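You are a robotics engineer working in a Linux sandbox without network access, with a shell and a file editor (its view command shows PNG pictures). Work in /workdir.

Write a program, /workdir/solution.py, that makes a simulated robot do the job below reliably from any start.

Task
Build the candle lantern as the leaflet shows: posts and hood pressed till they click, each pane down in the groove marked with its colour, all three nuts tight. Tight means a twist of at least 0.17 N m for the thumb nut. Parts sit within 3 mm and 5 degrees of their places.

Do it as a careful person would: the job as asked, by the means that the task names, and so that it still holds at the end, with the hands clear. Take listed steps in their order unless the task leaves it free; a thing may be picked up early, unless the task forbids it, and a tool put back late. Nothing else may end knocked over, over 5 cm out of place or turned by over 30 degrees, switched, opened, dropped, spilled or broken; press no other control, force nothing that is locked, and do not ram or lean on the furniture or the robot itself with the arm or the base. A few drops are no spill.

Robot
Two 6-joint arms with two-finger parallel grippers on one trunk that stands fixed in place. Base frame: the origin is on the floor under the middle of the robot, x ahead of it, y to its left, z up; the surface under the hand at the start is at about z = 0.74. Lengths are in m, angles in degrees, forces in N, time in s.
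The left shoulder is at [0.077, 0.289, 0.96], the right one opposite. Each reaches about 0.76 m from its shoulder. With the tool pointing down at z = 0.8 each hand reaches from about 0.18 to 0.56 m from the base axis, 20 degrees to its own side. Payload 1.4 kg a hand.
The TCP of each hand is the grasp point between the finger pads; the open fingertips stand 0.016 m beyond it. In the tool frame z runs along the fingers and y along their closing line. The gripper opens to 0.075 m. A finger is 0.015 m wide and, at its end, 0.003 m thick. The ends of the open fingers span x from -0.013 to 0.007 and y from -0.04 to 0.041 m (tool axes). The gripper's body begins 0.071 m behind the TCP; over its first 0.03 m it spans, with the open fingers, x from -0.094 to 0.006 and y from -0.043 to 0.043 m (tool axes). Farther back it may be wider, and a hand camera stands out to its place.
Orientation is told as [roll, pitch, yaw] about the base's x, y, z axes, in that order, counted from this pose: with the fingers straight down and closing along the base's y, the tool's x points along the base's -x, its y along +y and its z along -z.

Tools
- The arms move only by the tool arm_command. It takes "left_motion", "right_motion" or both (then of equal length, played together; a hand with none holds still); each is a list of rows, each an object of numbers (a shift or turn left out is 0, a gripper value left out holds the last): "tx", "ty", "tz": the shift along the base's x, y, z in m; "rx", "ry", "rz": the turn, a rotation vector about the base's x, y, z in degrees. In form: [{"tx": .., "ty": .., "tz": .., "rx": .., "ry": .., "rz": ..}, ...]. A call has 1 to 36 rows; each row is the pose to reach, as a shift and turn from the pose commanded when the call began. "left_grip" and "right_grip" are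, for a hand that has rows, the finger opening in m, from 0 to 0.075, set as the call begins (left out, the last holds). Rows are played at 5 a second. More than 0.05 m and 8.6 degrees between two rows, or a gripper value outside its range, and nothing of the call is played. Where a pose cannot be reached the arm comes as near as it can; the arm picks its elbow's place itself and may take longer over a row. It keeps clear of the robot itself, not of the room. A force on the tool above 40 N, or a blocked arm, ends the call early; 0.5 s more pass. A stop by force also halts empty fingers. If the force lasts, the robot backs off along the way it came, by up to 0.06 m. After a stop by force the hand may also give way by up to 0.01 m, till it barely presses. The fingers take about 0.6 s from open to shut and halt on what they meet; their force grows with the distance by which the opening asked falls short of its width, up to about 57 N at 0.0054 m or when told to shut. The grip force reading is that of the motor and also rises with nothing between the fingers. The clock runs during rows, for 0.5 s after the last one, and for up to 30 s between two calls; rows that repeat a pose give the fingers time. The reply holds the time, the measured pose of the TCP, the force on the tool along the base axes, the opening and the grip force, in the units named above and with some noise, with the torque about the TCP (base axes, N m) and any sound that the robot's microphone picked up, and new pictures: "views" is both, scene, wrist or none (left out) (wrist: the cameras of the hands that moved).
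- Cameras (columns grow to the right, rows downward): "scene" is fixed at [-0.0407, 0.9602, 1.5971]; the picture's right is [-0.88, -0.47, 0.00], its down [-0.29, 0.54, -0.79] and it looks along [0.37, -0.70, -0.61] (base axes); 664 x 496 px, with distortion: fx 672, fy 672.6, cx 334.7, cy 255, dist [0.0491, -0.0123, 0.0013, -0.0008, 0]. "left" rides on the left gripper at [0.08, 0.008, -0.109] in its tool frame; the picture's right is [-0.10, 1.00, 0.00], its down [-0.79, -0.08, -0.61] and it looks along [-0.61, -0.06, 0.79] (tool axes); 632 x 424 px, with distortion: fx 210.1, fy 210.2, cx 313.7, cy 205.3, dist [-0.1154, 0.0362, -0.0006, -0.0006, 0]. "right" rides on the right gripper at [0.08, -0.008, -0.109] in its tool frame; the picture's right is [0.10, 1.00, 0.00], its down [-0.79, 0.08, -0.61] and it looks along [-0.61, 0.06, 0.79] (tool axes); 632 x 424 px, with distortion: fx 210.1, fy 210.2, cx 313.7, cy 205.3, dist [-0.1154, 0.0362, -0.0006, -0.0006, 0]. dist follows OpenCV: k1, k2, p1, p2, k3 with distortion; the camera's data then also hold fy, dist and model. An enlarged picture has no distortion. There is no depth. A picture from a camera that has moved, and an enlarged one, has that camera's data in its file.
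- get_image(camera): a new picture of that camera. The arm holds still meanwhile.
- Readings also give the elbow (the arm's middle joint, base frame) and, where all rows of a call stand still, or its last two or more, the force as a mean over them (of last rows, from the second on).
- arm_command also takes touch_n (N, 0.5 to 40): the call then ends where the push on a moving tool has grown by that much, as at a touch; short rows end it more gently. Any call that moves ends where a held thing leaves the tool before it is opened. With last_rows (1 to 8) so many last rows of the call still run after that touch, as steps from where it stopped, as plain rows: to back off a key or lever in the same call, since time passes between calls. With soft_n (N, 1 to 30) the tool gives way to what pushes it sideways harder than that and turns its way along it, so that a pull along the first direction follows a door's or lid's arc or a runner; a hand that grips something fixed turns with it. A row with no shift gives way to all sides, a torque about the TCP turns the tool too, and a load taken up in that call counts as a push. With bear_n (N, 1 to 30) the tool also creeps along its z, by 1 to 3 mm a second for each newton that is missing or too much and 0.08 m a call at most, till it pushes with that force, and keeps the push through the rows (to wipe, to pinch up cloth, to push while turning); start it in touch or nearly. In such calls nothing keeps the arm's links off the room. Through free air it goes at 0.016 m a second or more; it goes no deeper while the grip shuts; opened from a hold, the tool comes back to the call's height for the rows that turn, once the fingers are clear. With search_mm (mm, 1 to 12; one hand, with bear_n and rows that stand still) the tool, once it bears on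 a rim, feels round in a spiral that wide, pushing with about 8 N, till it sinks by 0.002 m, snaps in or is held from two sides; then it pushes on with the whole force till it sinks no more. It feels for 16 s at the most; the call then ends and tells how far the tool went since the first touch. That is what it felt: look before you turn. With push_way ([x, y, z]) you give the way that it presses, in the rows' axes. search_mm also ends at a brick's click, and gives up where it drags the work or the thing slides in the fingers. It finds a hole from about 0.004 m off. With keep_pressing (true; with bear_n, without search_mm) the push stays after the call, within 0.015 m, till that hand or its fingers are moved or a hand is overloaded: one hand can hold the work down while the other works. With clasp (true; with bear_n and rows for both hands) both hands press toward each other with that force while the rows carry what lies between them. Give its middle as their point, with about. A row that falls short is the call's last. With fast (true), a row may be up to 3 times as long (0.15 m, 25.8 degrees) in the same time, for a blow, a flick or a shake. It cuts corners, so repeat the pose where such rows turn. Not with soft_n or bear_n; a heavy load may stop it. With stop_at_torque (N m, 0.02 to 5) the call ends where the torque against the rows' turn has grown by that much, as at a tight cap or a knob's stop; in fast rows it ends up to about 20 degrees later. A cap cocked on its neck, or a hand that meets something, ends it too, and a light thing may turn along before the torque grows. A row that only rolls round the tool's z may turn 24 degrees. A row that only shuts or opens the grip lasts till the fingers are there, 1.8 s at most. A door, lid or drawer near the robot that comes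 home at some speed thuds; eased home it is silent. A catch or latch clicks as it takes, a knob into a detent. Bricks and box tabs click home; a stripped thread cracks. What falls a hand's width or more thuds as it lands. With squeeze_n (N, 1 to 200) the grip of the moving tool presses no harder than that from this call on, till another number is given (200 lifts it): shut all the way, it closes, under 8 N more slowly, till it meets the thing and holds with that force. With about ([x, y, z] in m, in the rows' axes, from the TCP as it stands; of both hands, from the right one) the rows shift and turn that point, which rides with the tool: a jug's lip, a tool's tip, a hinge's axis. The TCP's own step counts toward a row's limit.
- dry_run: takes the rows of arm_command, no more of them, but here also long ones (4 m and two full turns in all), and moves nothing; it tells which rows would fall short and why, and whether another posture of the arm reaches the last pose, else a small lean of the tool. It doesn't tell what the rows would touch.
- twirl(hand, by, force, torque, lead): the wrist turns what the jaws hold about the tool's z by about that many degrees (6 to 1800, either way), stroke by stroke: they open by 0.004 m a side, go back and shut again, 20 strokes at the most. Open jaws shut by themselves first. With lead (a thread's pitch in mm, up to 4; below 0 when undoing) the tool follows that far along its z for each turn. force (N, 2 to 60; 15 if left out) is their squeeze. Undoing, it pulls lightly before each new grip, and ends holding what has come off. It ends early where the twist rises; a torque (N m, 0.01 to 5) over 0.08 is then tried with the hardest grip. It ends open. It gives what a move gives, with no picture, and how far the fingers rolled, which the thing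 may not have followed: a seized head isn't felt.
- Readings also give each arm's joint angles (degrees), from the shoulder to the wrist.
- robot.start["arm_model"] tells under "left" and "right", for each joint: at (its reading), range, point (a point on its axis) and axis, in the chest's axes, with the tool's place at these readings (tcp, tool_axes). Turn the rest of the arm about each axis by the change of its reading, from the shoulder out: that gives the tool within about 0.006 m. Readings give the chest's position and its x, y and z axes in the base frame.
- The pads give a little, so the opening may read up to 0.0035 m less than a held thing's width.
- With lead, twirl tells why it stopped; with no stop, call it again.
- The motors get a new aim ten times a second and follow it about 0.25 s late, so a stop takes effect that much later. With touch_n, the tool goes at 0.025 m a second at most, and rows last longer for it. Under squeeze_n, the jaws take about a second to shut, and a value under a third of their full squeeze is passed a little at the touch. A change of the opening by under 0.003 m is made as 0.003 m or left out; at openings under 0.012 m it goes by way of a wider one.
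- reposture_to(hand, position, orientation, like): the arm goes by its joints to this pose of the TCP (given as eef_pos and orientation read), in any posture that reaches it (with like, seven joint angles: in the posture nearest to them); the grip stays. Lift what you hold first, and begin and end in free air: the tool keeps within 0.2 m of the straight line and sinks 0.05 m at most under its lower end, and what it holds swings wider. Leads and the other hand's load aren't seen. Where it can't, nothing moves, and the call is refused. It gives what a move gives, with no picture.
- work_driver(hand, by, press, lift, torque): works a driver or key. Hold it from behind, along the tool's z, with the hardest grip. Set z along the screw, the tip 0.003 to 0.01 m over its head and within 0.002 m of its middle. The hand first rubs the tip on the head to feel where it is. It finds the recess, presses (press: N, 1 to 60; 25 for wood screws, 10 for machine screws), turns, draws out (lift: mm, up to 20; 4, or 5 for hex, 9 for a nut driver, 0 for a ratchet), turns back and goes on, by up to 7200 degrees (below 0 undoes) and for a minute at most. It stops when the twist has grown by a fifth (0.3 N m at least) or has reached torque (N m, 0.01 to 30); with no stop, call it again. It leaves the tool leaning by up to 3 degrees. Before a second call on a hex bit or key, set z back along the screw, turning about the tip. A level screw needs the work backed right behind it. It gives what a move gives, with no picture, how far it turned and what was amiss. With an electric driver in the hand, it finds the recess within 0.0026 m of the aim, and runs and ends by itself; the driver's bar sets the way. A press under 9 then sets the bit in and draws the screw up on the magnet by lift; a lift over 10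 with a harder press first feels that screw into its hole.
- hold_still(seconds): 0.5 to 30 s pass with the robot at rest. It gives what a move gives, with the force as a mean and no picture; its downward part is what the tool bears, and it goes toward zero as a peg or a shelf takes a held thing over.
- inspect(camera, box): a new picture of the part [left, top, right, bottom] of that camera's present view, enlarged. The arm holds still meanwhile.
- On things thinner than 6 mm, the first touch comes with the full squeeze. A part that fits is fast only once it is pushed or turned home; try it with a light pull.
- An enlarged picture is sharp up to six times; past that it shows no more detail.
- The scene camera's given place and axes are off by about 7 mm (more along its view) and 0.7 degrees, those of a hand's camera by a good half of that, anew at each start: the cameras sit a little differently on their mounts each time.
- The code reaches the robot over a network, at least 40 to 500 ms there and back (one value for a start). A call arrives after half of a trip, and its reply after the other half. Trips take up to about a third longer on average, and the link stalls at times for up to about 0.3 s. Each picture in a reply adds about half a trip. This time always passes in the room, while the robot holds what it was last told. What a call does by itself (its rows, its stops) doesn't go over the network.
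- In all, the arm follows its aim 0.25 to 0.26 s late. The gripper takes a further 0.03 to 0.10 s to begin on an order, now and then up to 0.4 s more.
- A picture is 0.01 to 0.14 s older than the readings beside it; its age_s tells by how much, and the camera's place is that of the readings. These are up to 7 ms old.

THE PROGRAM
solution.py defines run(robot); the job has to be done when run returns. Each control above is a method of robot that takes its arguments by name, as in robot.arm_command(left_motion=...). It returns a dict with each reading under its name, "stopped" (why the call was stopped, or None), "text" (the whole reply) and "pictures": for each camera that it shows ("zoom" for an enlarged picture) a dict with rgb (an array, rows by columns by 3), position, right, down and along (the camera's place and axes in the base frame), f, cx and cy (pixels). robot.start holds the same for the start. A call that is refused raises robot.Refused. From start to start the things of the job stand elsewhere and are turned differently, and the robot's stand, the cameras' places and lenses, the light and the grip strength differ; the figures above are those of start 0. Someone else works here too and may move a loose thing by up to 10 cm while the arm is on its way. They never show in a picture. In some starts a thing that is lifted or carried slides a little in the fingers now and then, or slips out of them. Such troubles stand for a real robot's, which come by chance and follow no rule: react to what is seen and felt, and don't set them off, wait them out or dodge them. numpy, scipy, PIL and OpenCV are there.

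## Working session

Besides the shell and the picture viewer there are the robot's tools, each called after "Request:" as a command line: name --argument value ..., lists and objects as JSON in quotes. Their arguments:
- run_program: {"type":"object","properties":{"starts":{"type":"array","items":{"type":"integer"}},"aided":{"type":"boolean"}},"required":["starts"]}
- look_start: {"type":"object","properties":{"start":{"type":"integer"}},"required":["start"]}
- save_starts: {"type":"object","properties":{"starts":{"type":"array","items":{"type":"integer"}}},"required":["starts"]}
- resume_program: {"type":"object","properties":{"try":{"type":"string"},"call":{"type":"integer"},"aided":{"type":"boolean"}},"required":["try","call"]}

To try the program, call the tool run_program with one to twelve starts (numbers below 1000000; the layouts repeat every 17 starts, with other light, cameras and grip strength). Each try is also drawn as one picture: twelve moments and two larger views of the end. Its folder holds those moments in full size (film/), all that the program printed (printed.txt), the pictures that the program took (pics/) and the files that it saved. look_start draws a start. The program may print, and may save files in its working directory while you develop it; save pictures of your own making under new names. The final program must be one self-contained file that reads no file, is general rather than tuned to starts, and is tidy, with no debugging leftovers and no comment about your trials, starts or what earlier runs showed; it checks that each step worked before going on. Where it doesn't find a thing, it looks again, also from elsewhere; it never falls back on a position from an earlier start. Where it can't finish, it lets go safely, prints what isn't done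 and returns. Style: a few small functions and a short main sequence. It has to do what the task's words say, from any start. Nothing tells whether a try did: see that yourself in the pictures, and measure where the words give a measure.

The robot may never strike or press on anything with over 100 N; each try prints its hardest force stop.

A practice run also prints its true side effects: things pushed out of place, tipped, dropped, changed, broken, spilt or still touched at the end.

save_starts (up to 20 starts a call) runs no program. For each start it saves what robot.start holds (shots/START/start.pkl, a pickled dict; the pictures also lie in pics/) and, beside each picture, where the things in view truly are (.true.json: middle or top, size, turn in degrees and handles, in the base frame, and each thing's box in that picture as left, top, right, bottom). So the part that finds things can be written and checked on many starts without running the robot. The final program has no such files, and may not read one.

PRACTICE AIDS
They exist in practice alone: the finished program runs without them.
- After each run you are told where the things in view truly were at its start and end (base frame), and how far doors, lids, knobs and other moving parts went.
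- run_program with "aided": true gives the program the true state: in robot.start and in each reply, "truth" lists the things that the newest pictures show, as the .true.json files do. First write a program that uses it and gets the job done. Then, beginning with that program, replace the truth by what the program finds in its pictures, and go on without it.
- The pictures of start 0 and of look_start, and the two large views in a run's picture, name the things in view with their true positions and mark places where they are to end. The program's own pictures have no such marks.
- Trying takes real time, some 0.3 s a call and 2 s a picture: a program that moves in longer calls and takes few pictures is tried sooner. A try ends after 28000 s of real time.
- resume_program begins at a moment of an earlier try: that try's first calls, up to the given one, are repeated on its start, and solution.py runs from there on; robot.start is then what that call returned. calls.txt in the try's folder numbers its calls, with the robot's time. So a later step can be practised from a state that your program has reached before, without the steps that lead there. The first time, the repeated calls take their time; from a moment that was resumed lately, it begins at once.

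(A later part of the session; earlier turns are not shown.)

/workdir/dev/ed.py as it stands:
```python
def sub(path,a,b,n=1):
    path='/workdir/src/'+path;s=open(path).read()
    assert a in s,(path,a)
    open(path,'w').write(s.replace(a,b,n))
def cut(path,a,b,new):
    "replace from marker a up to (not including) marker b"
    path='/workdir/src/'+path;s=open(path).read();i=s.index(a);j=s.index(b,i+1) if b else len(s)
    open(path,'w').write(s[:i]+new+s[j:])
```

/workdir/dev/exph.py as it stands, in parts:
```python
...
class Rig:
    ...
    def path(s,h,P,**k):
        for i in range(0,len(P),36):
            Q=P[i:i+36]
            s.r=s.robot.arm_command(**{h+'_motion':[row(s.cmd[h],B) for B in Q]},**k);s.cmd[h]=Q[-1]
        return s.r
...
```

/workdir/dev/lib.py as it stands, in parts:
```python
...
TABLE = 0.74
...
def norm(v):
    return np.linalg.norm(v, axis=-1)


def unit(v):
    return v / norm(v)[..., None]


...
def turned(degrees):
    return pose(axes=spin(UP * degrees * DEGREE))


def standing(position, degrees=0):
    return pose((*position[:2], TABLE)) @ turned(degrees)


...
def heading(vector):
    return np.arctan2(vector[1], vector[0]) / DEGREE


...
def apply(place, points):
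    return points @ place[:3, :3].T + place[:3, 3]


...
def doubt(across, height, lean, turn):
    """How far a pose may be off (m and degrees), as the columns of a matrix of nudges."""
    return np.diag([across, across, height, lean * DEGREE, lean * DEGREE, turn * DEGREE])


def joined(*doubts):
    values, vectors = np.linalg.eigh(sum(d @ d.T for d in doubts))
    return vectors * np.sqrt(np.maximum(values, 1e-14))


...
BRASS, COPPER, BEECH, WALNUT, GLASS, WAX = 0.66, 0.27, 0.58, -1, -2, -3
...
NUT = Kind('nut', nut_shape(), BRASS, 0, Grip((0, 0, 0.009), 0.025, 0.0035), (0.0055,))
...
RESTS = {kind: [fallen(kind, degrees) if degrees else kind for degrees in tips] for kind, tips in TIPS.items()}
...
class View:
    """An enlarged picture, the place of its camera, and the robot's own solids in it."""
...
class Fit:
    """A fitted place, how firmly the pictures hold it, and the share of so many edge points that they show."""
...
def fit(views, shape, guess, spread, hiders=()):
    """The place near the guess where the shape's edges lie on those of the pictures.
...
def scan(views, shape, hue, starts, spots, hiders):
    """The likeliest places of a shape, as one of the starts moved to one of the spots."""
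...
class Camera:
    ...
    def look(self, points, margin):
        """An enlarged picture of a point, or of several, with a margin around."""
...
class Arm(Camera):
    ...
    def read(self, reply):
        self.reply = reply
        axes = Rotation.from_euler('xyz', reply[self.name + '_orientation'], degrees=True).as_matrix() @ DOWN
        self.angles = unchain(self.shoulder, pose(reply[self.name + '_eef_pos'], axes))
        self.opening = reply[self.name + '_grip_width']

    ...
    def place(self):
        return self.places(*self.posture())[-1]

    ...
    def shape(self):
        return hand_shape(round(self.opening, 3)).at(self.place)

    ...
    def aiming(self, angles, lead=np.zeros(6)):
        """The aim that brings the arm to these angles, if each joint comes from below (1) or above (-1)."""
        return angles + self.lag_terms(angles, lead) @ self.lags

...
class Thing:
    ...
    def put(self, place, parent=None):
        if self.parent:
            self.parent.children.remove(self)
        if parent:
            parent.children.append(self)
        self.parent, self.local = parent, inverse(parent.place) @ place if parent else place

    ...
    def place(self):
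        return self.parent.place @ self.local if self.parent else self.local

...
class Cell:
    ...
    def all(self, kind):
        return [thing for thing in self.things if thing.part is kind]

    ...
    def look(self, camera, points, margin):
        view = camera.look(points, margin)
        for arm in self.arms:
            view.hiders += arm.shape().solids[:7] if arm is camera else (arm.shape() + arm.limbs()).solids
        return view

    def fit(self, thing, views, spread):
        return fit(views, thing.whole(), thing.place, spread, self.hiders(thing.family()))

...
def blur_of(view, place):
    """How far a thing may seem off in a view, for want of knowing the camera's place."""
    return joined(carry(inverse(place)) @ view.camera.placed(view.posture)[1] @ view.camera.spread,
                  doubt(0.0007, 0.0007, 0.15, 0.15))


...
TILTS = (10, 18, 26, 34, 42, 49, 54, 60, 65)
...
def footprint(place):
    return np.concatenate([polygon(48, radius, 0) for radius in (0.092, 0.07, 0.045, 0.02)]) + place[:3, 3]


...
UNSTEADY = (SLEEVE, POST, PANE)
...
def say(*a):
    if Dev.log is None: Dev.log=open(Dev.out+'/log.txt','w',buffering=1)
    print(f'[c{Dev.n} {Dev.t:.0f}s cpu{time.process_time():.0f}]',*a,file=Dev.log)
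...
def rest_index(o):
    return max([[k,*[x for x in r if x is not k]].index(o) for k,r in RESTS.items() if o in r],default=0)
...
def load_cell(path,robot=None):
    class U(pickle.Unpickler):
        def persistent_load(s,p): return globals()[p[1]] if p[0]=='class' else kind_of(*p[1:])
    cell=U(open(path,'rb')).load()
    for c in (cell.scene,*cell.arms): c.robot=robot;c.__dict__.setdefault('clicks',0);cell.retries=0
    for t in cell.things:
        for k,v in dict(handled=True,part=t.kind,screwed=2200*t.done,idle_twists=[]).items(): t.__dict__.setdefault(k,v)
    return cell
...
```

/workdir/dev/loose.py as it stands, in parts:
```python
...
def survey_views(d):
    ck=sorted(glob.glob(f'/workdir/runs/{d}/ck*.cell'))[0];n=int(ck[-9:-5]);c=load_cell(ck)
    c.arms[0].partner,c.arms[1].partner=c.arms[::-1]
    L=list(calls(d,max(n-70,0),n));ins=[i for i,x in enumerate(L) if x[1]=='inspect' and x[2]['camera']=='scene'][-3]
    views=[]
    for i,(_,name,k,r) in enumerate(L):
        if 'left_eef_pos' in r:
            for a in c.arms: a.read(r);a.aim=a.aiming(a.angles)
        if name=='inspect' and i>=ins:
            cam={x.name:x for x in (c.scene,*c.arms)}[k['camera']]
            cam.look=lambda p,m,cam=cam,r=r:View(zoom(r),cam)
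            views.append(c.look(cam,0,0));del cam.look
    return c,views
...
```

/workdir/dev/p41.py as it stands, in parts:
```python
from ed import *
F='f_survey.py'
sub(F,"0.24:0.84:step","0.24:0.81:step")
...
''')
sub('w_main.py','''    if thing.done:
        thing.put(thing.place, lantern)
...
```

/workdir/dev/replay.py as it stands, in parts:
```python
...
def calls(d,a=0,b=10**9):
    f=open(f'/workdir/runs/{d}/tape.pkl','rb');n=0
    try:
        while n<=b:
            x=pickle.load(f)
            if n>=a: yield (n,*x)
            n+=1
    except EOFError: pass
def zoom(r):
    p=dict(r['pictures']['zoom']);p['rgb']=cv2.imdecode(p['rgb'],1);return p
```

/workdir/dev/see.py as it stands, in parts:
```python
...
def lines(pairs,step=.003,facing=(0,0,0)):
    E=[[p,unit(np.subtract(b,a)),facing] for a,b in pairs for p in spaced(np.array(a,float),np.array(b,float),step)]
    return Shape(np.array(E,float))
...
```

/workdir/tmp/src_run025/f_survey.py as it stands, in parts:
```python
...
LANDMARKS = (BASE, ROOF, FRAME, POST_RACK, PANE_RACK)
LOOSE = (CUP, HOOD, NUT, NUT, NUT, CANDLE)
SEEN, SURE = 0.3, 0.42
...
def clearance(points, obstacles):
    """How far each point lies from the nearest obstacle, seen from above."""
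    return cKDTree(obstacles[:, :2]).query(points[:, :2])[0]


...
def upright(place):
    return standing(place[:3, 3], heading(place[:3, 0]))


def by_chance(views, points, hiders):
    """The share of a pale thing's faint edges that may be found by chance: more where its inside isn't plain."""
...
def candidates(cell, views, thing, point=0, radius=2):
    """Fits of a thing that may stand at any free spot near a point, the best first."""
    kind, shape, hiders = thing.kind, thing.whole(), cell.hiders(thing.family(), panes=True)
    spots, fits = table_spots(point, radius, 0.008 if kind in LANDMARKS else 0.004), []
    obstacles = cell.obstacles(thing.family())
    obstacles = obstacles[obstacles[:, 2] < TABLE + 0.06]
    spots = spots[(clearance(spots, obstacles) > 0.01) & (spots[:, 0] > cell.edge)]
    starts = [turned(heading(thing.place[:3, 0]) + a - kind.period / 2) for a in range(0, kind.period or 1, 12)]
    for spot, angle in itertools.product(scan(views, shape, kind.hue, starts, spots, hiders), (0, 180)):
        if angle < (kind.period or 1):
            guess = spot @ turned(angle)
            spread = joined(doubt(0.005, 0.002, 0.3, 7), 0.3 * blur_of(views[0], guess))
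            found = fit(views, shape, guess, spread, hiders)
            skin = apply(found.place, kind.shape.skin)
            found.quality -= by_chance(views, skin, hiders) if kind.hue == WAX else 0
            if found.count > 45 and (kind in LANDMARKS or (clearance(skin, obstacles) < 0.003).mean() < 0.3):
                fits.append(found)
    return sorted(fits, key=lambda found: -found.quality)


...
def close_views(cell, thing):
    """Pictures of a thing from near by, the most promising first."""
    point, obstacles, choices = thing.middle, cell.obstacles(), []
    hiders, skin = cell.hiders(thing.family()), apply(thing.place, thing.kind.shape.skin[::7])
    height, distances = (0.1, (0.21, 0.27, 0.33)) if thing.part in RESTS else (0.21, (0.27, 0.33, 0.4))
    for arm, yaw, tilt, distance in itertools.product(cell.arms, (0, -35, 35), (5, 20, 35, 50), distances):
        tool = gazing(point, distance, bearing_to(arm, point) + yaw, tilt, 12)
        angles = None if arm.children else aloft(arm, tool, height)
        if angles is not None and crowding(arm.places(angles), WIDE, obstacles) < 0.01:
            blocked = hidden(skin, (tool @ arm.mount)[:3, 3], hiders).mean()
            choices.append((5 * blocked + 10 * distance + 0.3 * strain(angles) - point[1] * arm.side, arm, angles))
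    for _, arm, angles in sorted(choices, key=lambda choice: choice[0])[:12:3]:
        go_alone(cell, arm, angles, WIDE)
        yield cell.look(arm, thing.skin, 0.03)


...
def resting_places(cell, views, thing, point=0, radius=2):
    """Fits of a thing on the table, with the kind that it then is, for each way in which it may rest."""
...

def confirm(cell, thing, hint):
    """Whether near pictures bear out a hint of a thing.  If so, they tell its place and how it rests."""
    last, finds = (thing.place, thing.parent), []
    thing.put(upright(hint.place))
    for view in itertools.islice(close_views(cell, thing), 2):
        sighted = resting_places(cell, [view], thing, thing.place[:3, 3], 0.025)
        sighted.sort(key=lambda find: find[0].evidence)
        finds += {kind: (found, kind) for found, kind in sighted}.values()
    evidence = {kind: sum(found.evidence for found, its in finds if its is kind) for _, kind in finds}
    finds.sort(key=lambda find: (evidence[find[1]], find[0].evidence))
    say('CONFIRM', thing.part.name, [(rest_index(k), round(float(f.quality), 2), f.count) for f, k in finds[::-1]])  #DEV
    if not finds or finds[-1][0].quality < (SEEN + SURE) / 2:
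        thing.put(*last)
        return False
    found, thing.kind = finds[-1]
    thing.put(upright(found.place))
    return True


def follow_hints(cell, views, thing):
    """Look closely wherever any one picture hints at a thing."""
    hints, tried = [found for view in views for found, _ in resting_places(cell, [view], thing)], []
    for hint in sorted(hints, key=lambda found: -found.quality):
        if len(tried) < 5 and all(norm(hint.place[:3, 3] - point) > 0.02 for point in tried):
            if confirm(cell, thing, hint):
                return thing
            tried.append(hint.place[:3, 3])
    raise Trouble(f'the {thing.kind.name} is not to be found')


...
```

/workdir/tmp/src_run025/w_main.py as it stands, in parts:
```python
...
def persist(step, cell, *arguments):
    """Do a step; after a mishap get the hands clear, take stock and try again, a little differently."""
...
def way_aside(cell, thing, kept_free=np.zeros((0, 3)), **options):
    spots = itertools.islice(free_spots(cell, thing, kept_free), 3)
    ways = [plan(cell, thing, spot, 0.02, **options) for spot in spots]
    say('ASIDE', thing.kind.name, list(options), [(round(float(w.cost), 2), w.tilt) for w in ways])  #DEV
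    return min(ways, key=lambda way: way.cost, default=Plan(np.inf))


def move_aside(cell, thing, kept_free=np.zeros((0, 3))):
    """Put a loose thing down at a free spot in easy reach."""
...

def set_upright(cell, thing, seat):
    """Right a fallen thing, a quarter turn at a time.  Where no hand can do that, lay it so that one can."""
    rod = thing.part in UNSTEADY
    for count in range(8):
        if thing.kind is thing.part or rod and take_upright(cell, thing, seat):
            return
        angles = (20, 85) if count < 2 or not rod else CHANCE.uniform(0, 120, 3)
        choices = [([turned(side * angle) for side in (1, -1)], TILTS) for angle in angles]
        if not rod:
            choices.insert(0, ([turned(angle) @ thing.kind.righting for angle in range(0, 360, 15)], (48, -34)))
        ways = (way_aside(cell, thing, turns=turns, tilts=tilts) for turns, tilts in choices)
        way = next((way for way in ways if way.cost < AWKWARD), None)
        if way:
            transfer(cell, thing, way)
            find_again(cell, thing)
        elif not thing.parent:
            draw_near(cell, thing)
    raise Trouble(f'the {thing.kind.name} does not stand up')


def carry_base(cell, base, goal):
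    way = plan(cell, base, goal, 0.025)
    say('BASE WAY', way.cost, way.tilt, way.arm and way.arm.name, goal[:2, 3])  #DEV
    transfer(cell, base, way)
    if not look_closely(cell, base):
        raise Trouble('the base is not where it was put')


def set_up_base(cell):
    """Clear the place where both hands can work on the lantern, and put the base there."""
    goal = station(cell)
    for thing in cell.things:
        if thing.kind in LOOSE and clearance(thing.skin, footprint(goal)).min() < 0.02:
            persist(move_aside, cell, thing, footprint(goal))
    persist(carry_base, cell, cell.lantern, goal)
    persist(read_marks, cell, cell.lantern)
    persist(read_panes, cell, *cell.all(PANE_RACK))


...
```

```bash
cd /workdir; python3 - <<'E'
import cv2,numpy as np,glob
d='runs/025_start526/'
ims=[]
for n in (119,122,128,131,141,144,148,150):
    im=cv2.imread(d+f'fits/{n:03d}.jpg')[:,:632];cv2.putText(im,str(n),(5,25),0,.8,(0,255,255),2);ims.append(im)
ims.append(cv2.resize(cv2.imread(d+'mh0113.jpg'),(632,421)))
cv2.imwrite('tmp/a.png',np.vstack([np.hstack(ims[i:i+3]) for i in (0,3,6)]))
E
grep 'fit#1\(2[6-9]\|3[0-3]\|4[0-7]\) ' runs/025_start526/log.txt | cut -c1-130; sed -n '/^\[c10[9]/,/^\[c112/p' runs/025_start526/log.txt | cut -c1-150
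```

```text
[c124 317s cpu55]   fit#126 candidates nut right q=0.24 at [ 0.4181 -0.4498  0.7391] d [-1.9 -5.8 -0.9] [-0.  -0.  -0.8]
[c124 317s cpu55]   fit#127 candidates nut right q=0.18 at [ 0.4197 -0.4411  0.7399] d [-0.3  2.9 -0.1] [-0.   0.   6.1]
[c124 317s cpu55]   fit#128 candidates nut right q=0.33 at [ 0.4226 -0.4414  0.7401] d [2.6 2.6 0.1] [-0.   0.   6.2]
[c124 317s cpu55]   fit#129 candidates nut right q=0.23 at [ 0.4172 -0.4494  0.7403] d [ 1.2 -1.4  0.3] [-0.  0. -0.]
[c126 321s cpu56]   fit#130 candidates nut right q=0.18 at [ 0.4173 -0.4457  0.7403] d [-2.7 -1.7  0.3] [ 0. -0. -0.]
[c126 321s cpu56]   fit#131 candidates nut right q=0.22 at [ 0.4137 -0.4468  0.7397] d [-2.3  1.2 -0.3] [ -0.    0.  -26.9]
[c126 321s cpu56]   fit#132 candidates nut right q=0.24 at [ 0.4128 -0.4455  0.74  ] d [-3.2  2.5  0. ] [ -0.    0.  -15.1]
[c126 321s cpu56]   fit#133 candidates nut right q=0.22 at [ 0.4166 -0.4473  0.7393] d [ 0.6  0.7 -0.7] [ 0. -0.  0.]
[c132 333s cpu59]   fit#140 candidates nut right q=0.24 at [ 0.4183 -0.4499  0.7385] d [-1.7 -5.9 -1.5] [-0.   0.  -1.4]
[c132 333s cpu59]   fit#141 candidates nut right q=0.40 at [ 0.4144 -0.4444  0.7407] d [-1.6 -0.4  0.7] [ 0.   0.1 -0. ]
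[c132 333s cpu59]   fit#142 candidates nut right q=0.34 at [ 0.4183 -0.4456  0.7411] d [ 2.3 -1.6  1.1] [-0.  -0.1  0. ]
[c132 333s cpu59]   fit#143 candidates nut right q=0.25 at [ 0.4175 -0.4501  0.7389] d [-2.5 -6.1 -1.1] [ 0.  -0.  -0.9]
[c134 337s cpu59]   fit#144 candidates nut right q=0.18 at [ 0.4173 -0.446   0.7407] d [-2.7  2.   0.7] [-0. -0. -0.]
[c134 337s cpu60]   fit#145 candidates nut right q=0.22 at [ 0.4129 -0.4472  0.7395] d [-3.1  0.8 -0.5] [ -0.   -0.  -24.5]
[c134 337s cpu60]   fit#146 candidates nut right q=0.24 at [ 0.4129 -0.446   0.7399] d [-3.1  2.  -0.1] [ -0.    0.  -16.5]
[c134 337s cpu60]   fit#147 candidates nut right q=0.21 at [ 0.4168 -0.4476  0.7395] d [ 0.8  0.4 -0.5] [ 0. -0.  0.]
[c109 282s cpu52] pinched nut 0.0237
[c110 283s cpu53] travel right cost 0.63 rows 37 of 7
[c111 291s cpu53]    TEXT ['heard: thud', 'stopped in row 32 (right hand): the held thing left the tool; the commanded pose is now the measured one']
[c112 292s cpu53]     take over right [-0.1 -0.2 -0.2 -0.1  0.1  0.1] None
```

View /workdir/tmp/a.png

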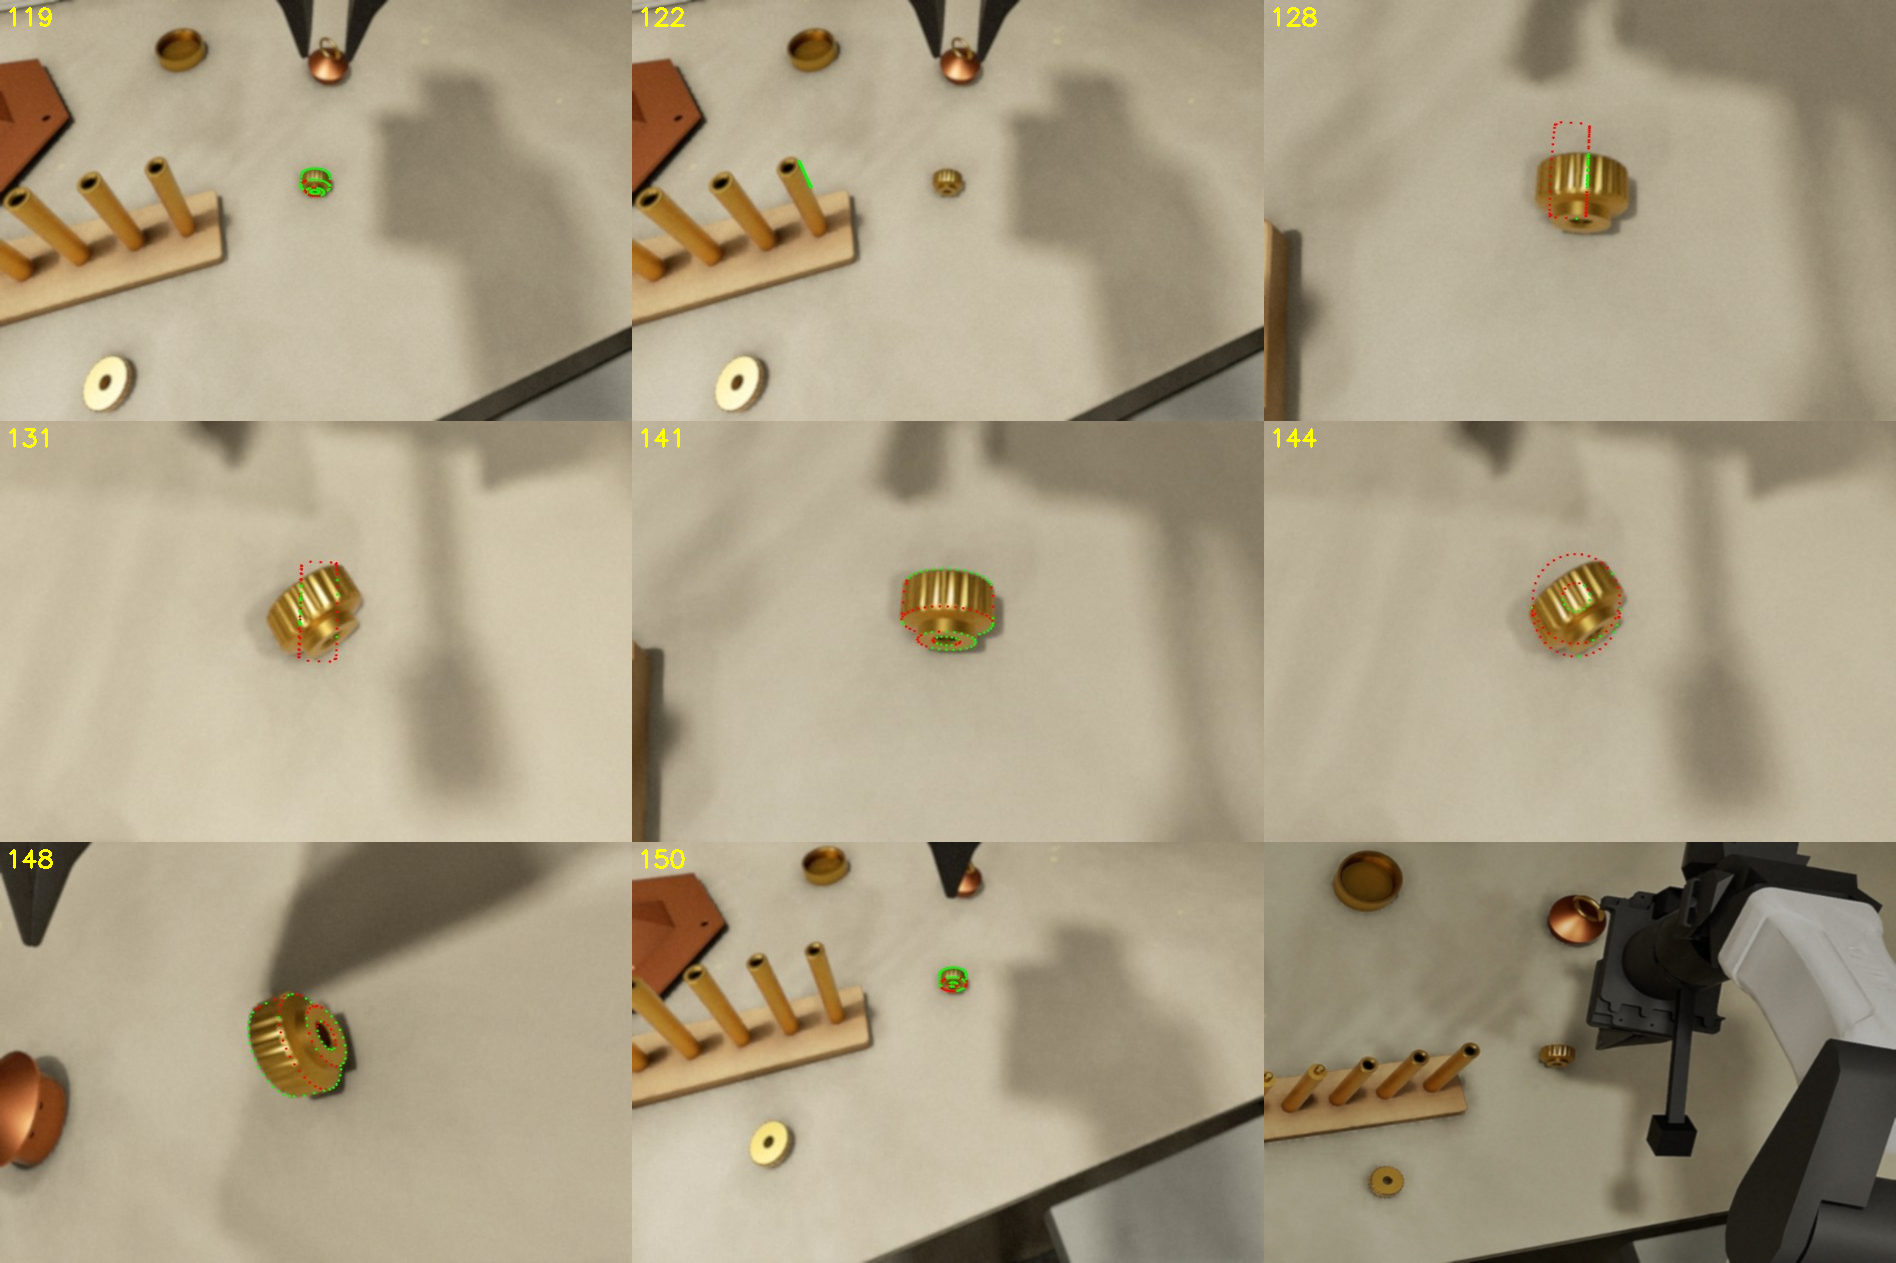

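```bash
cd /workdir/dev; cat > p42.py <<'E'
from ed import *
F='f_survey.py'
cut(F,"    for spot, angle in itertools.product(scan(","    return sorted(fits",'''    turns = [turned(a) for a in range(0, kind.period or 1, 180 if kind is thing.part else 45)]
    for guess in (place @ turn for place in scan(views, shape, kind.hue, starts, spots, hiders) for turn in turns):
        found = fit(views, shape, guess, joined(doubt(0.005, 0.002, 0.3, 7), 0.3 * blur_of(views[0], guess)), hiders)
        skin = apply(found.place, kind.shape.skin)
        found.quality -= by_chance(views, skin, hiders) if kind.hue == WAX else 0
        if found.count > 45 and (kind in LANDMARKS or (clearance(skin, obstacles) < 0.003).mean() < 0.3):
            fits.append(found)
''')
E
python3 p42.py; cd ..; ./build.sh; cd dev; cat > cf.py <<'E'
"replay of the near views of confirm"
from world import *
from replay import calls,zoom
import glob,re
lib.fit=lib._fit;lib.say=lambda *a:None
for d in sys.argv[1:]:
    d=os.path.basename(d);lines=open(f'../runs/{d}/log.txt').read().split('\n')
    for j,l in enumerate(lines):
        if 'CONFIRM' not in l: continue
        n=int(l[2:].split()[0]);name=l.split('CONFIRM ')[1].split(' [')[0]
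        cks=[p for p in glob.glob(f'../runs/{d}/[cm][kh]*.cell') if p[-9:-5].isdigit() and int(p[-9:-5])<=n]
        if not cks: continue
        c=load_cell(max(cks,key=lambda p:int(p[-9:-5])));c.arms[0].partner,c.arms[1].partner=c.arms[::-1]
        views=[]
        for _,nm,k,r in calls(d,n-8,n):
            if 'left_eef_pos' in r:
                for a in c.arms: a.read(r);a.aim=a.aiming(a.angles)
            if nm=='inspect' and k['camera']!='scene':
                cam={x.name:x for x in c.arms}[k['camera']];cam.look=lambda p,m,cam=cam,r=r:View(zoom(r),cam);views.append(c.look(cam,0,0));del cam.look
        views=views[-2:];v=views[-1];ray=v.place[:3,:3]@np.r_[(v.size/2-v.centre)/v.focal,1];eye=v.place[:3,3]
        ts=[t for t in c.things if t.part.name==name and not t.done];t=min(ts,key=lambda t:(t.parent not in c.arms,norm(np.cross(t.middle-eye,unit(ray)))))
        p=eye+ray*(TABLE+np.ptp(t.part.shape.skin[:,2])/2*(t.part not in UNSTEADY)-eye[2])/ray[2];p[2]=TABLE
        t.put(standing(p));t.handled=True;out=[];t0=time.process_time()
        for v in views:
            s=sorted(resting_places(c,[v],t,p,.025),key=lambda f:f[0].evidence)
            out.append(' '.join('%d:%.2f/%d(%.0f,%.0f,%.0f)'%(rest_index(k),f.quality,f.count,*1e3*(f.place[:2,3]-p[:2]),heading(f.place[:3,0])*(k.period>0)) for f,k in sorted({k:(f,k) for f,k in s}.values(),key=lambda f:-f[0].evidence)[:2]))
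        print(d[:3],d[-3:],n,name,p[:2].round(2),'OK' if 'FOUND' in lines[j+1] else 'no',' | '.join(out),'%.0fs'%(time.process_time()-t0),flush=True)
E
L=($(grep -l CONFIRM ../runs/02[345]_start*/log.txt | xargs -n1 dirname | grep -v 526)); grep -c CONFIRM ../runs/02[345]_start*/log.txt | grep -v ':0' | tr '\n' ' '; (timeout 200 python3 cf.py 025_start526 ${L[@]:0:4} > ../tmp/c4a.txt 2>&1 & timeout 200 python3 cf.py ${L[@]:4} > ../tmp/c4b.txt 2>&1; wait); cat ../tmp/c4a.txt ../tmp/c4b.txt | cut -c1-200
```

```text
../runs/023_start208/log.txt:1 ../runs/023_start209/log.txt:2 ../runs/023_start210/log.txt:1 ../runs/023_start213/log.txt:3 ../runs/023_start216/log.txt:2 ../runs/023_start217/log.txt:6 ../runs/024_start340/log.txt:14 ../runs/024_start344/log.txt:1 ../runs/024_start345/log.txt:2 ../runs/024_start347/log.txt:1 ../runs/024_start349/log.txt:1 ../runs/024_start353/log.txt:1 ../runs/024_start354/log.txt:1 ../runs/024_start355/log.txt:1 ../runs/025_start510/log.txt:2 ../runs/025_start512/log.txt:5 ../runs/025_start513/log.txt:3 ../runs/025_start522/log.txt:1 ../runs/025_start523/log.txt:4 ../runs/025_start526/log.txt:12 025 526 126 nut [ 0.41 -0.44] no 1:0.39/94(1,-0,-19) 0:0.23/78(5,-6,-0) | 1:0.31/94(0,-2,-23) 2:0.22/100(3,-5,0) 2s
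025 526 134 nut [ 0.41 -0.44] OK 1:0.40/94(2,-0,-19) 2:0.23/99(5,-2,-0) | 1:0.32/94(1,-3,-24) 2:0.19/100(4,-4,-0) 2s
025 526 147 nut [ 0.46 -0.34] no  | 1:0.12/66(-14,14,-57) 1s
025 526 155 nut [ 0.41 -0.44] no 1:0.39/94(3,-1,-18) 0:0.24/78(6,-7,-0) | 1:0.32/94(2,-3,-23) 0:0.22/78(5,-5,-0) 2s
025 526 168 nut [ 0.41 -0.44] no 1:0.39/94(2,-2,-19) 0:0.26/78(6,-3,0) | 1:0.32/94(2,-3,-24) 0:0.22/78(5,-5,-0) 2s
025 526 184 nut [ 0.41 -0.44] no 1:0.40/94(2,-3,-20) 0:0.26/78(6,-3,0) | 1:0.33/94(2,-3,-23) 0:0.21/78(5,-5,-0) 2s
025 526 188 nut [ 0.75 -0.12] OK 1:0.37/93(26,-3,100) 0:0.21/79(15,5,0) | 1:0.57/70(27,-9,72) 2:0.24/95(30,-15,0) 2s
025 526 200 nut [ 0.77 -0.17] OK 1:0.44/85(27,10,101) 0:0.24/79(11,26,0) | 1:0.35/80(-8,35,-69) 2s
025 526 212 nut [ 0.76 -0.16] OK 1:0.50/85(24,1,100) 0:0.25/80(11,19,0) | 1:0.32/80(-1,25,-73) 3s
025 526 226 nut [ 0.76 -0.15] OK 1:0.48/85(23,0,100) 0:0.21/79(13,17,-0) | 1:0.34/80(-2,25,-65) 3s
025 526 240 nut [ 0.78 -0.16] OK 1:0.53/85(25,2,100) 0:0.22/80(15,18,0) | 1:0.30/100(-2,25,33) 2s
025 526 254 nut [ 0.78 -0.15] OK 1:0.54/75(23,0,100) 0:0.24/79(9,15,-0) | 1:0.32/79(-0,26,-142) 3s
023 208 955 nut [0.7  0.01] OK 0:0.71/79(5,5,0) 2:0.39/95(7,6,0) | 0:0.73/79(5,5,0) 2:0.44/96(8,6,-0) 2s
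023 209 126 nut [0.38 0.04] OK 0:0.57/78(0,-0,-0) 2:0.35/101(1,-1,-0) | 0:0.73/77(2,1,0) 2:0.35/99(2,1,-0) 2s
023 209 171 cup [ 0.73 -0.44] OK 0:0.75/252(6,5,0) 2:0.67/163(6,5,0) | 0:0.59/272(6,2,-0) 2:0.57/155(6,2,0) 7s
023 210 186 candle [0.55 0.47] OK 0:0.48/135(19,-8,-0) 1:0.25/125(-3,37,110) | 0:0.42/136(16,-5,-0) 1:0.24/125(20,-15,-105) 11s
023 213 1198 nut [ 0.39 -0.03] no  |  0s
023 213 1206 nut [ 0.39 -0.04] no  |  0s
023 213 1219 nut [ 0.39 -0.03] no  |  0s
023 216 110 nut [ 0.36 -0.02] OK 0:0.58/78(3,3,0) 2:0.33/100(3,3,0) | 0:0.69/78(4,1,-0) 2:0.38/99(7,2,-0) 2s
023 216 139 nut [0.36 0.03] OK 0:0.63/79(1,-5,-0) 2:0.36/99(2,-6,-0) | 0:0.62/77(2,-1,-0) 2:0.32/99(2,-1,-0) 2s
023 217 160 cup [ 0.63 -0.36] OK 0:0.53/270(5,-2,-0) 2:0.45/154(5,-2,-0) | 0:0.54/267(5,-2,0) 2:0.49/155(5,-2,-0) 9s
023 217 769 nut [ 0.38 -0.08] OK 0:0.55/79(3,-1,-0) 2:0.27/101(5,1,0) | 0:0.51/79(2,0,0) 2:0.28/101(6,0,-0) 2s
023 217 794 nut [ 0.38 -0.08] OK 0:0.58/79(3,-1,-0) 2:0.29/101(4,0,0) | 0:0.54/79(2,-0,-0) 2:0.26/101(6,-0,-0) 2s
023 217 1270 hood [0.46 0.17] OK 2:0.19/93(-12,4,-5) 1:0.16/89(-6,3,7) | 2:0.20/95(4,3,-9) 0:0.13/83(16,-1,0) 6s
023 217 1281 hood [0.59 0.05] no  |  0s
023 217 1289 hood [0.52 0.12] no 2:0.13/87(-9,26,76) | 2:0.15/82(8,-29,8) 1:0.12/62(-2,-16,36) 3s
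024 340 212 candle [0.77 0.2 ] OK 1:0.47/130(22,10,89) 0:0.17/136(19,20,-0) | 1:0.21/114(31,22,23) 0:0.03/135(25,14,-0) 8s
024 340 224 candle [0.77 0.2 ] OK 1:0.49/130(22,6,88) 0:0.15/137(10,17,-0) | 1:0.20/136(7,1,-92) 0:-0.05/135(17,4,-0) 8s
024 340 238 candle [0.77 0.2 ] OK 1:0.45/130(15,11,89) 0:0.13/136(15,22,0) | 1:0.21/136(7,2,-92) 0:0.00/136(11,6,-0) 8s
024 340 252 candle [0.77 0.2 ] OK 1:0.48/129(23,6,88) 0:0.15/135(12,16,0) | 1:0.20/136(7,-1,-92) 0:0.05/137(20,15,0) 8s
024 340 266 candle [0.78 0.22] OK 1:0.44/130(14,-11,88) 0:0.14/136(7,-0,-0) | 1:0.28/114(24,-10,-29) 0:0.03/135(19,4,0) 8s
024 340 278 candle [0.78 0.22] OK 1:0.46/130(15,-15,88) 0:0.14/137(10,-4,-0) | 1:0.27/114(28,-12,-29) 0:0.00/136(20,3,0) 8s
024 340 292 candle [0.78 0.22] OK 1:0.44/129(25,-9,89) 0:0.14/135(9,1,-0) | 1:0.25/136(27,-11,151) 0:0.04/136(16,7,0) 8s
024 340 306 candle [0.78 0.22] OK 1:0.46/130(16,-14,88) 0:0.15/135(11,-4,-0) | 1:0.30/114(27,-12,-29) 0:0.01/136(18,5,0) 8s
024 340 320 candle [0.78 0.22] OK 1:0.48/129(27,-15,88) 0:0.15/136(10,-4,-0) | 1:0.26/136(27,-12,151) 0:0.02/136(17,6,-0) 8s
024 340 332 candle [0.78 0.21] OK 1:0.50/123(14,-5,87) 0:0.26/137(20,5,-0) | 1:0.42/129(23,-2,89) 0:0.13/135(10,8,-0) 7s
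024 340 344 candle [0.79 0.21] OK 1:0.48/123(14,-2,87) 0:0.28/138(14,8,-0) | 1:0.41/129(17,-1,88) 0:0.10/136(17,9,0) 7s
024 340 352 candle [0.79 0.21] OK 1:0.48/123(14,2,87) 0:0.23/137(17,12,-0) | 1:0.30/129(2,-1,88) 0:0.09/136(16,9,0) 8s
024 340 360 candle [0.79 0.21] OK 1:0.47/123(13,-2,87) 0:0.21/137(16,8,0) | 1:0.39/128(17,-4,88) 0:0.10/136(15,6,0) 7s
024 340 1172 nut [0.4  0.46] OK 0:0.68/78(3,-0,-0) 1:0.37/102(2,-1,25) | 0:0.75/77(2,-1,0) 2:0.46/99(4,-2,0) 2s
024 344 1000 nut [0.7  0.01] OK 0:0.62/79(4,5,0) 2:0.38/95(5,5,0) | 0:0.64/79(4,4,0) 2:0.41/96(3,3,-0) 2s
024 345 119 nut [0.39 0.12] OK 0:0.59/78(1,-2,0) 2:0.34/100(1,-2,-0) | 0:0.77/78(2,0,-0) 2:0.39/99(2,-0,-0) 2s
024 345 177 cup [ 0.73 -0.43] OK 0:0.61/252(5,4,0) 2:0.58/164(5,4,-0) | 0:0.49/266(4,0,-0) 2:0.49/155(5,0,0) 7s
024 347 187 candle [0.44 0.44] OK 0:0.49/132(13,7,-0) 1:0.16/128(15,-4,124) | 0:0.43/135(11,5,0) 1:0.18/114(22,10,23) 8s
024 349 115 nut [0.39 0.01] OK 0:0.64/79(2,0,0) 1:0.34/102(-0,2,-44) | 0:0.57/78(3,1,0) 2:0.32/99(3,1,0) 2s
024 353 155 cup [ 0.58 -0.38] OK 0:0.61/270(6,5,0) 2:0.56/151(7,5,-0) | 0:0.58/269(6,5,0) 2:0.49/153(6,5,0) 8s
024 354 142 cup [ 0.65 -0.45] OK 0:0.58/269(3,3,-0) 2:0.51/152(3,3,0) | 0:0.58/271(4,3,0) 2:0.53/152(4,4,-0) 7s
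024 355 179 candle [0.59 0.45] OK 0:0.51/125(17,-10,-0) 1:0.33/123(4,38,110) | 0:0.55/136(15,-6,-0) 1:0.28/125(4,-13,-105) 7s
025 510 178 candle [0.39 0.43] no 0:0.44/131(1,2,-0) 1:0.18/126(6,-5,-56) | 0:0.53/131(1,2,-0) 1:0.24/124(-2,-7,-91) 10s
025 510 214 nut [ 0.47 -0.19] OK 0:0.79/78(3,-2,0) 2:0.40/100(3,-2,-0) | 0:0.78/77(3,-1,-0) 2:0.41/99(3,-1,0) 2s
025 512 1027 nut [0.41 0.36] OK 2:0.37/100(-1,1,-0) 0:0.40/80(1,1,0) | 2:0.40/100(-0,2,0) 0:0.44/78(0,3,0) 2s
025 512 1046 nut [0.39 0.38] no 1:0.34/94(2,1,14) 2:0.25/100(8,3,-0) | 1:0.47/95(1,2,15) 2:0.24/100(5,4,0) 2s
025 512 1054 nut [0.4  0.38] OK 1:0.37/94(1,0,14) 2:0.26/101(8,2,0) | 1:0.46/95(0,2,15) 2:0.24/100(4,3,0) 2s
025 512 1085 nut [0.4  0.38] OK 1:0.33/68(4,2,108) 2:0.19/100(1,6,0) | 1:0.40/87(1,3,106) 2:0.23/100(-2,7,-0) 2s
```

```bash
cd /workdir/dev; cat > p43.py <<'E'
from ed import *
F='f_survey.py'
cut(F,"def confirm(","def follow_hints",'''def agreeing(finds):
    """The pairs of fits that show a thing of one kind at one place, with that kind."""
    return [((first, second), kind) for (first, kind), (second, its) in itertools.combinations(finds, 2)
            if kind is its and clearance(*(apply(f.place, kind.shape.skin) for f in (first, second))).max() < 0.008]


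def confirm(cell, thing, hint):
    """Whether two near pictures bear out a hint of a thing.  If so, they tell its place and how it rests."""
    last, finds = (thing.place, thing.parent), []
    thing.put(upright(hint.place))
    for view in itertools.islice(close_views(cell, thing), 3):
        sighted = resting_places(cell, [view], thing, thing.place[:3, 3], 0.025)
        sighted.sort(key=lambda find: find[0].evidence)
        finds += {kind: (found, kind) for found, kind in sighted}.values()
        fits, kind = max(agreeing(finds), key=lambda pair: sum(f.evidence for f in pair[0]), default=([Fit()], None))
        found = max(fits, key=lambda found: found.evidence)
        say('CONFIRM', thing.part.name, [(rest_index(k), round(float(f.quality), 2), f.count) for f, k in finds], found.quality)  #DEV
        if found.quality > SEEN:
            thing.kind = kind
            thing.put(upright(found.place))
            return True
    thing.put(*last)
    return False


''')
sub(F,"key=lambda choice: choice[0])[:12:3]:","key=lambda choice: choice[0])[:12:min(3, 1 + len(choices) // 4)]:")
W='w_main.py'
sub(W,'''def carry_base(''','''def clear_off(cell, thing, site):
    """See that a loose thing is not on a site."""
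    if thing.parent or clearance(thing.skin, site).min() < 0.02:
        set_upright(cell, thing)
        move_aside(cell, thing, site)


def carry_base(''')
sub(W,'''        if thing.kind in LOOSE and clearance(thing.skin, footprint(goal)).min() < 0.02:
            persist(move_aside, cell, thing, footprint(goal))
''','''        if thing.part in LOOSE:
            persist(clear_off, cell, thing, footprint(goal))
''')
sub(W,"def set_upright(cell, thing, seat):","def set_upright(cell, thing, seat=None):")
E
python3 p43.py; cd ..; ./build.sh; cd dev; cat > t1.py <<'E'
from world import *
lib.say=print
c=load_cell('../runs/025_start526/mh0113.cell');c.arms[0].partner,c.arms[1].partner=c.arms[::-1]
t=[t for t in c.all(NUT) if t.parent][0];t.kind=RESTS[NUT][1]
for p,h in (((.4144,-.4444),-19),((.4144,-.4444),161),((.4144,-.4444),70),((.4144,-.4444),-110),((.35,-.1),0),((.35,-.1),90)):
    t.put(standing(p,h))
    print(p,h);way_aside(c,t,turns=[turned(a)@t.kind.righting for a in range(0,360,15)],tilts=(48,-34))
    for a in (20,85): way_aside(c,t,turns=[turned(s*a) for s in (1,-1)],tilts=TILTS)
    way_aside(c,t)
E
python3 t1.py; cd ..; for s in 512 523 513; do grep 'MISHAP\|FOUND\|ASIDE\|RAKE\|UPRIGHT\|RIM' runs/025_start$s/log.txt | cut -c1-170 | sed -n '/MISHAP/,$p' | head -22; echo; done
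```

```text
(0.4144, -0.4444) -19
ASIDE nut ['turns', 'tilts'] [(inf, 90), (inf, 90), (inf, 90)]
ASIDE nut ['turns', 'tilts'] [(inf, 90), (inf, 90), (inf, 90)]
ASIDE nut ['turns', 'tilts'] [(0.52, 10), (0.39, 10), (0.63, 18)]
ASIDE nut [] [(inf, 90), (inf, 90), (inf, 90)]
(0.4144, -0.4444) 161
ASIDE nut ['turns', 'tilts'] [(1.6, 48), (1.81, 48), (1.58, 48)]
ASIDE nut ['turns', 'tilts'] [(0.06, 10), (0.07, 10), (0.06, 10)]
ASIDE nut ['turns', 'tilts'] [(0.56, 18), (0.28, 10), (0.5, 18)]
ASIDE nut [] [(0.06, 10), (0.06, 10), (0.06, 10)]
(0.4144, -0.4444) 70
ASIDE nut ['turns', 'tilts'] [(inf, 90), (inf, 90), (inf, 90)]
ASIDE nut ['turns', 'tilts'] [(0.31, 10), (0.31, 10), (0.31, 10)]
ASIDE nut ['turns', 'tilts'] [(0.9, 18), (0.52, 10), (0.84, 18)]
ASIDE nut [] [(0.31, 10), (0.31, 10), (0.31, 10)]
(0.4144, -0.4444) -110
ASIDE nut ['turns', 'tilts'] [(1.33, -34), (1.54, -34), (1.33, -34)]
ASIDE nut ['turns', 'tilts'] [(0.66, 18), (0.67, 18), (0.66, 18)]
ASIDE nut ['turns', 'tilts'] [(0.76, 10), (0.62, 10), (0.96, 18)]
ASIDE nut [] [(0.66, 18), (0.66, 18), (0.66, 18)]
(0.35, -0.1) 0
ASIDE nut ['turns', 'tilts'] [(inf, 90), (inf, 90), (inf, 90)]
ASIDE nut ['turns', 'tilts'] [(1.21, 26), (1.14, 26), (1.03, 26)]
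ASIDE nut ['turns', 'tilts'] [(0.94, 26), (0.94, 26), (0.82, 26)]
ASIDE nut [] [(1.43, 26), (1.32, 26), (1.22, 26)]
(0.35, -0.1) 90
ASIDE nut ['turns', 'tilts'] [(1.11, -34), (1.11, -34), (1.11, -34)]
ASIDE nut ['turns', 'tilts'] [(0.93, 26), (1.04, 26), (0.19, 10)]
ASIDE nut ['turns', 'tilts'] [(0.64, 26), (0.44, 10), (0.12, 10)]
ASIDE nut [] [(1.19, 26), (1.39, 26), (0.3, 10)]
[c1016 1981s cpu198] MISHAP ('nut', 'left', array([0.404, 0.443, 0.826])) Trouble('stopped in row 6 (left hand): the held thing left the tool; the commanded pose is now t
[c1021 1990s cpu200] FOUND base 0 0.5605925634870693 None [-0.002  -0.0002  0.    ]
[c1027 2006s cpu202] FOUND nut 2 0.6454074813695615 None [-0.0003 -0.0809 -0.0862]
[c1027 2006s cpu202] ASIDE nut ['turns', 'tilts'] [(1.74, -34), (1.7, -34), (1.79, -34)]
[c1054 2059s cpu210] FOUND nut 1 0.534877146495797 None [-0.0104 -0.0035  0.    ]
[c1054 2059s cpu210] ASIDE nut ['turns', 'tilts'] [(inf, 90), (inf, 90), (inf, 90)]
[c1054 2059s cpu210] ASIDE nut ['turns', 'tilts'] [(inf, 90), (inf, 90), (inf, 90)]
[c1054 2059s cpu210] ASIDE nut ['turns', 'tilts'] [(0.8, 10), (0.59, 10), (0.52, 10)]
[c1064 2078s cpu211] MISHAP ('nut', 'left', array([0.401, 0.319, 0.76 ])) Trouble('the nut is not where it should be') ['persist', 'install', 'set_upright', 'transfer', '
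[c1070 2092s cpu214] FOUND base 0 0.5416744598719283 None [0.0019 0.0005 0.    ]
[c1072 2098s cpu214] ASIDE nut ['turns', 'tilts'] [(inf, 90), (inf, 90), (inf, 90)]
[c1072 2098s cpu214] ASIDE nut ['turns', 'tilts'] [(inf, 90), (inf, 90), (inf, 90)]
[c1072 2098s cpu214] ASIDE nut ['turns', 'tilts'] [(0.44, 0), (0.39, 0), (inf, 90)]
[c1085 2129s cpu217] FOUND nut 1 0.558209202691084 None [0.002  0.0023 0.    ]
[c1085 2129s cpu218] ASIDE nut ['turns', 'tilts'] [(2.14, -34), (1.97, -34), (2.29, -34)]
[c1104 2168s cpu221] FOUND nut 0 0.5701277970853078 None [-0.0102 -0.0093  0.    ]

[c804 1473s cpu181] MISHAP ('nut', 'left', array([ 0.386, -0.08 ,  0.809])) Trouble('stopped in row 5 (left hand): the held thing left the tool; the commanded pose is now
[c809 1481s cpu183] FOUND base 0 0.6376299712733691 None [-0.0005 -0.0018  0.    ]
[c816 1503s cpu187] FOUND nut 2 0.5858391135712278 None [-0.0277 -0.031  -0.0691]
[c816 1503s cpu188] ASIDE nut ['turns', 'tilts'] [(2.01, -34), (1.75, -34), (1.78, -34)]
[c836 1559s cpu196] FOUND nut 1 0.561200773160457 None [-0.005  -0.0079  0.    ]
[c836 1559s cpu196] ASIDE nut ['turns', 'tilts'] [(inf, 90), (inf, 90), (inf, 90)]
[c836 1559s cpu197] ASIDE nut ['turns', 'tilts'] [(inf, 90), (inf, 90), (inf, 90)]
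[c836 1559s cpu198] ASIDE nut ['turns', 'tilts'] [(2.83, 42), (5.38, 42), (2.62, 42)]
[c860 1625s cpu206] FOUND nut 1 0.5239886517442517 None [0.0094 0.0062 0.    ]
[c860 1625s cpu206] ASIDE nut ['turns', 'tilts'] [(2.94, -34), (2.63, -34), (3.15, -34)]
[c880 1666s cpu209] FOUND nut 0 0.6191705756238318 None [-0.0151 -0.0084  0.    ]
[c1328 2704s cpu255] ASIDE hood [] [(0.06, 10), (0.06, 10), (0.06, 10)]

[c155 367s cpu55] MISHAP ('cup', 'right', array([ 0.523, -0.401,  0.812])) Trouble('stopped in row 5 (right hand): the held thing left the tool; the commanded pose is now
[c161 381s cpu56] FOUND base 0 0.6647793751089145 None [-0.0005 -0.0012  0.    ]
[c168 401s cpu61] FOUND cup 0 0.6263958085219854 None [-0.005  -0.0048 -0.0724]
[c197 453s cpu66] ASIDE candle [] [(1.11, 42), (1.1, 42), (1.1, 42)]
[c372 802s cpu96] RIM post 0.009
[c403 844s cpu100] RIM post 0.009
[c435 883s cpu104] MISHAP ('post', None, array([0.484, 0.077, 0.747])) Trouble('the post does not sit in its place') ['persist', 'install', 'bring', 'insert'] [('left', 0
[c441 899s cpu105] FOUND base 0 0.6331998101800476 None [-0.0004 -0.0009  0.0006]
[c444 910s cpu107] FOUND post rack 0 0.6395082153327846 None [-0.0035 -0.0006  0.    ]
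[c447 922s cpu108] FOUND post 0 0.7581394876224001 base [ 0.002  -0.0003 -0.0009]
[c976 1926s cpu218] RIM nut 0.0055
[c1392 2985s cpu263] MISHAP ('hood', 'right', array([ 0.439, -0.297,  0.81 ])) Trouble('stopped in row 5 (right hand): the held thing left the tool; the commanded pose is
[c1398 2999s cpu265] FOUND base 0 0.584111568766381 None [0.0022 0.001  0.    ]
[c1405 3026s cpu271] FOUND hood 2 0.6042793168296434 None [-0.0526  0.0405 -0.0703]
[c1405 3026s cpu271] ASIDE hood ['turns', 'tilts'] [(1.46, -34), (1.77, -34), (1.85, -34)]
[c1424 3075s cpu277] FOUND hood 0 0.8078133542879321 None [-0.032   0.0268  0.    ]
```

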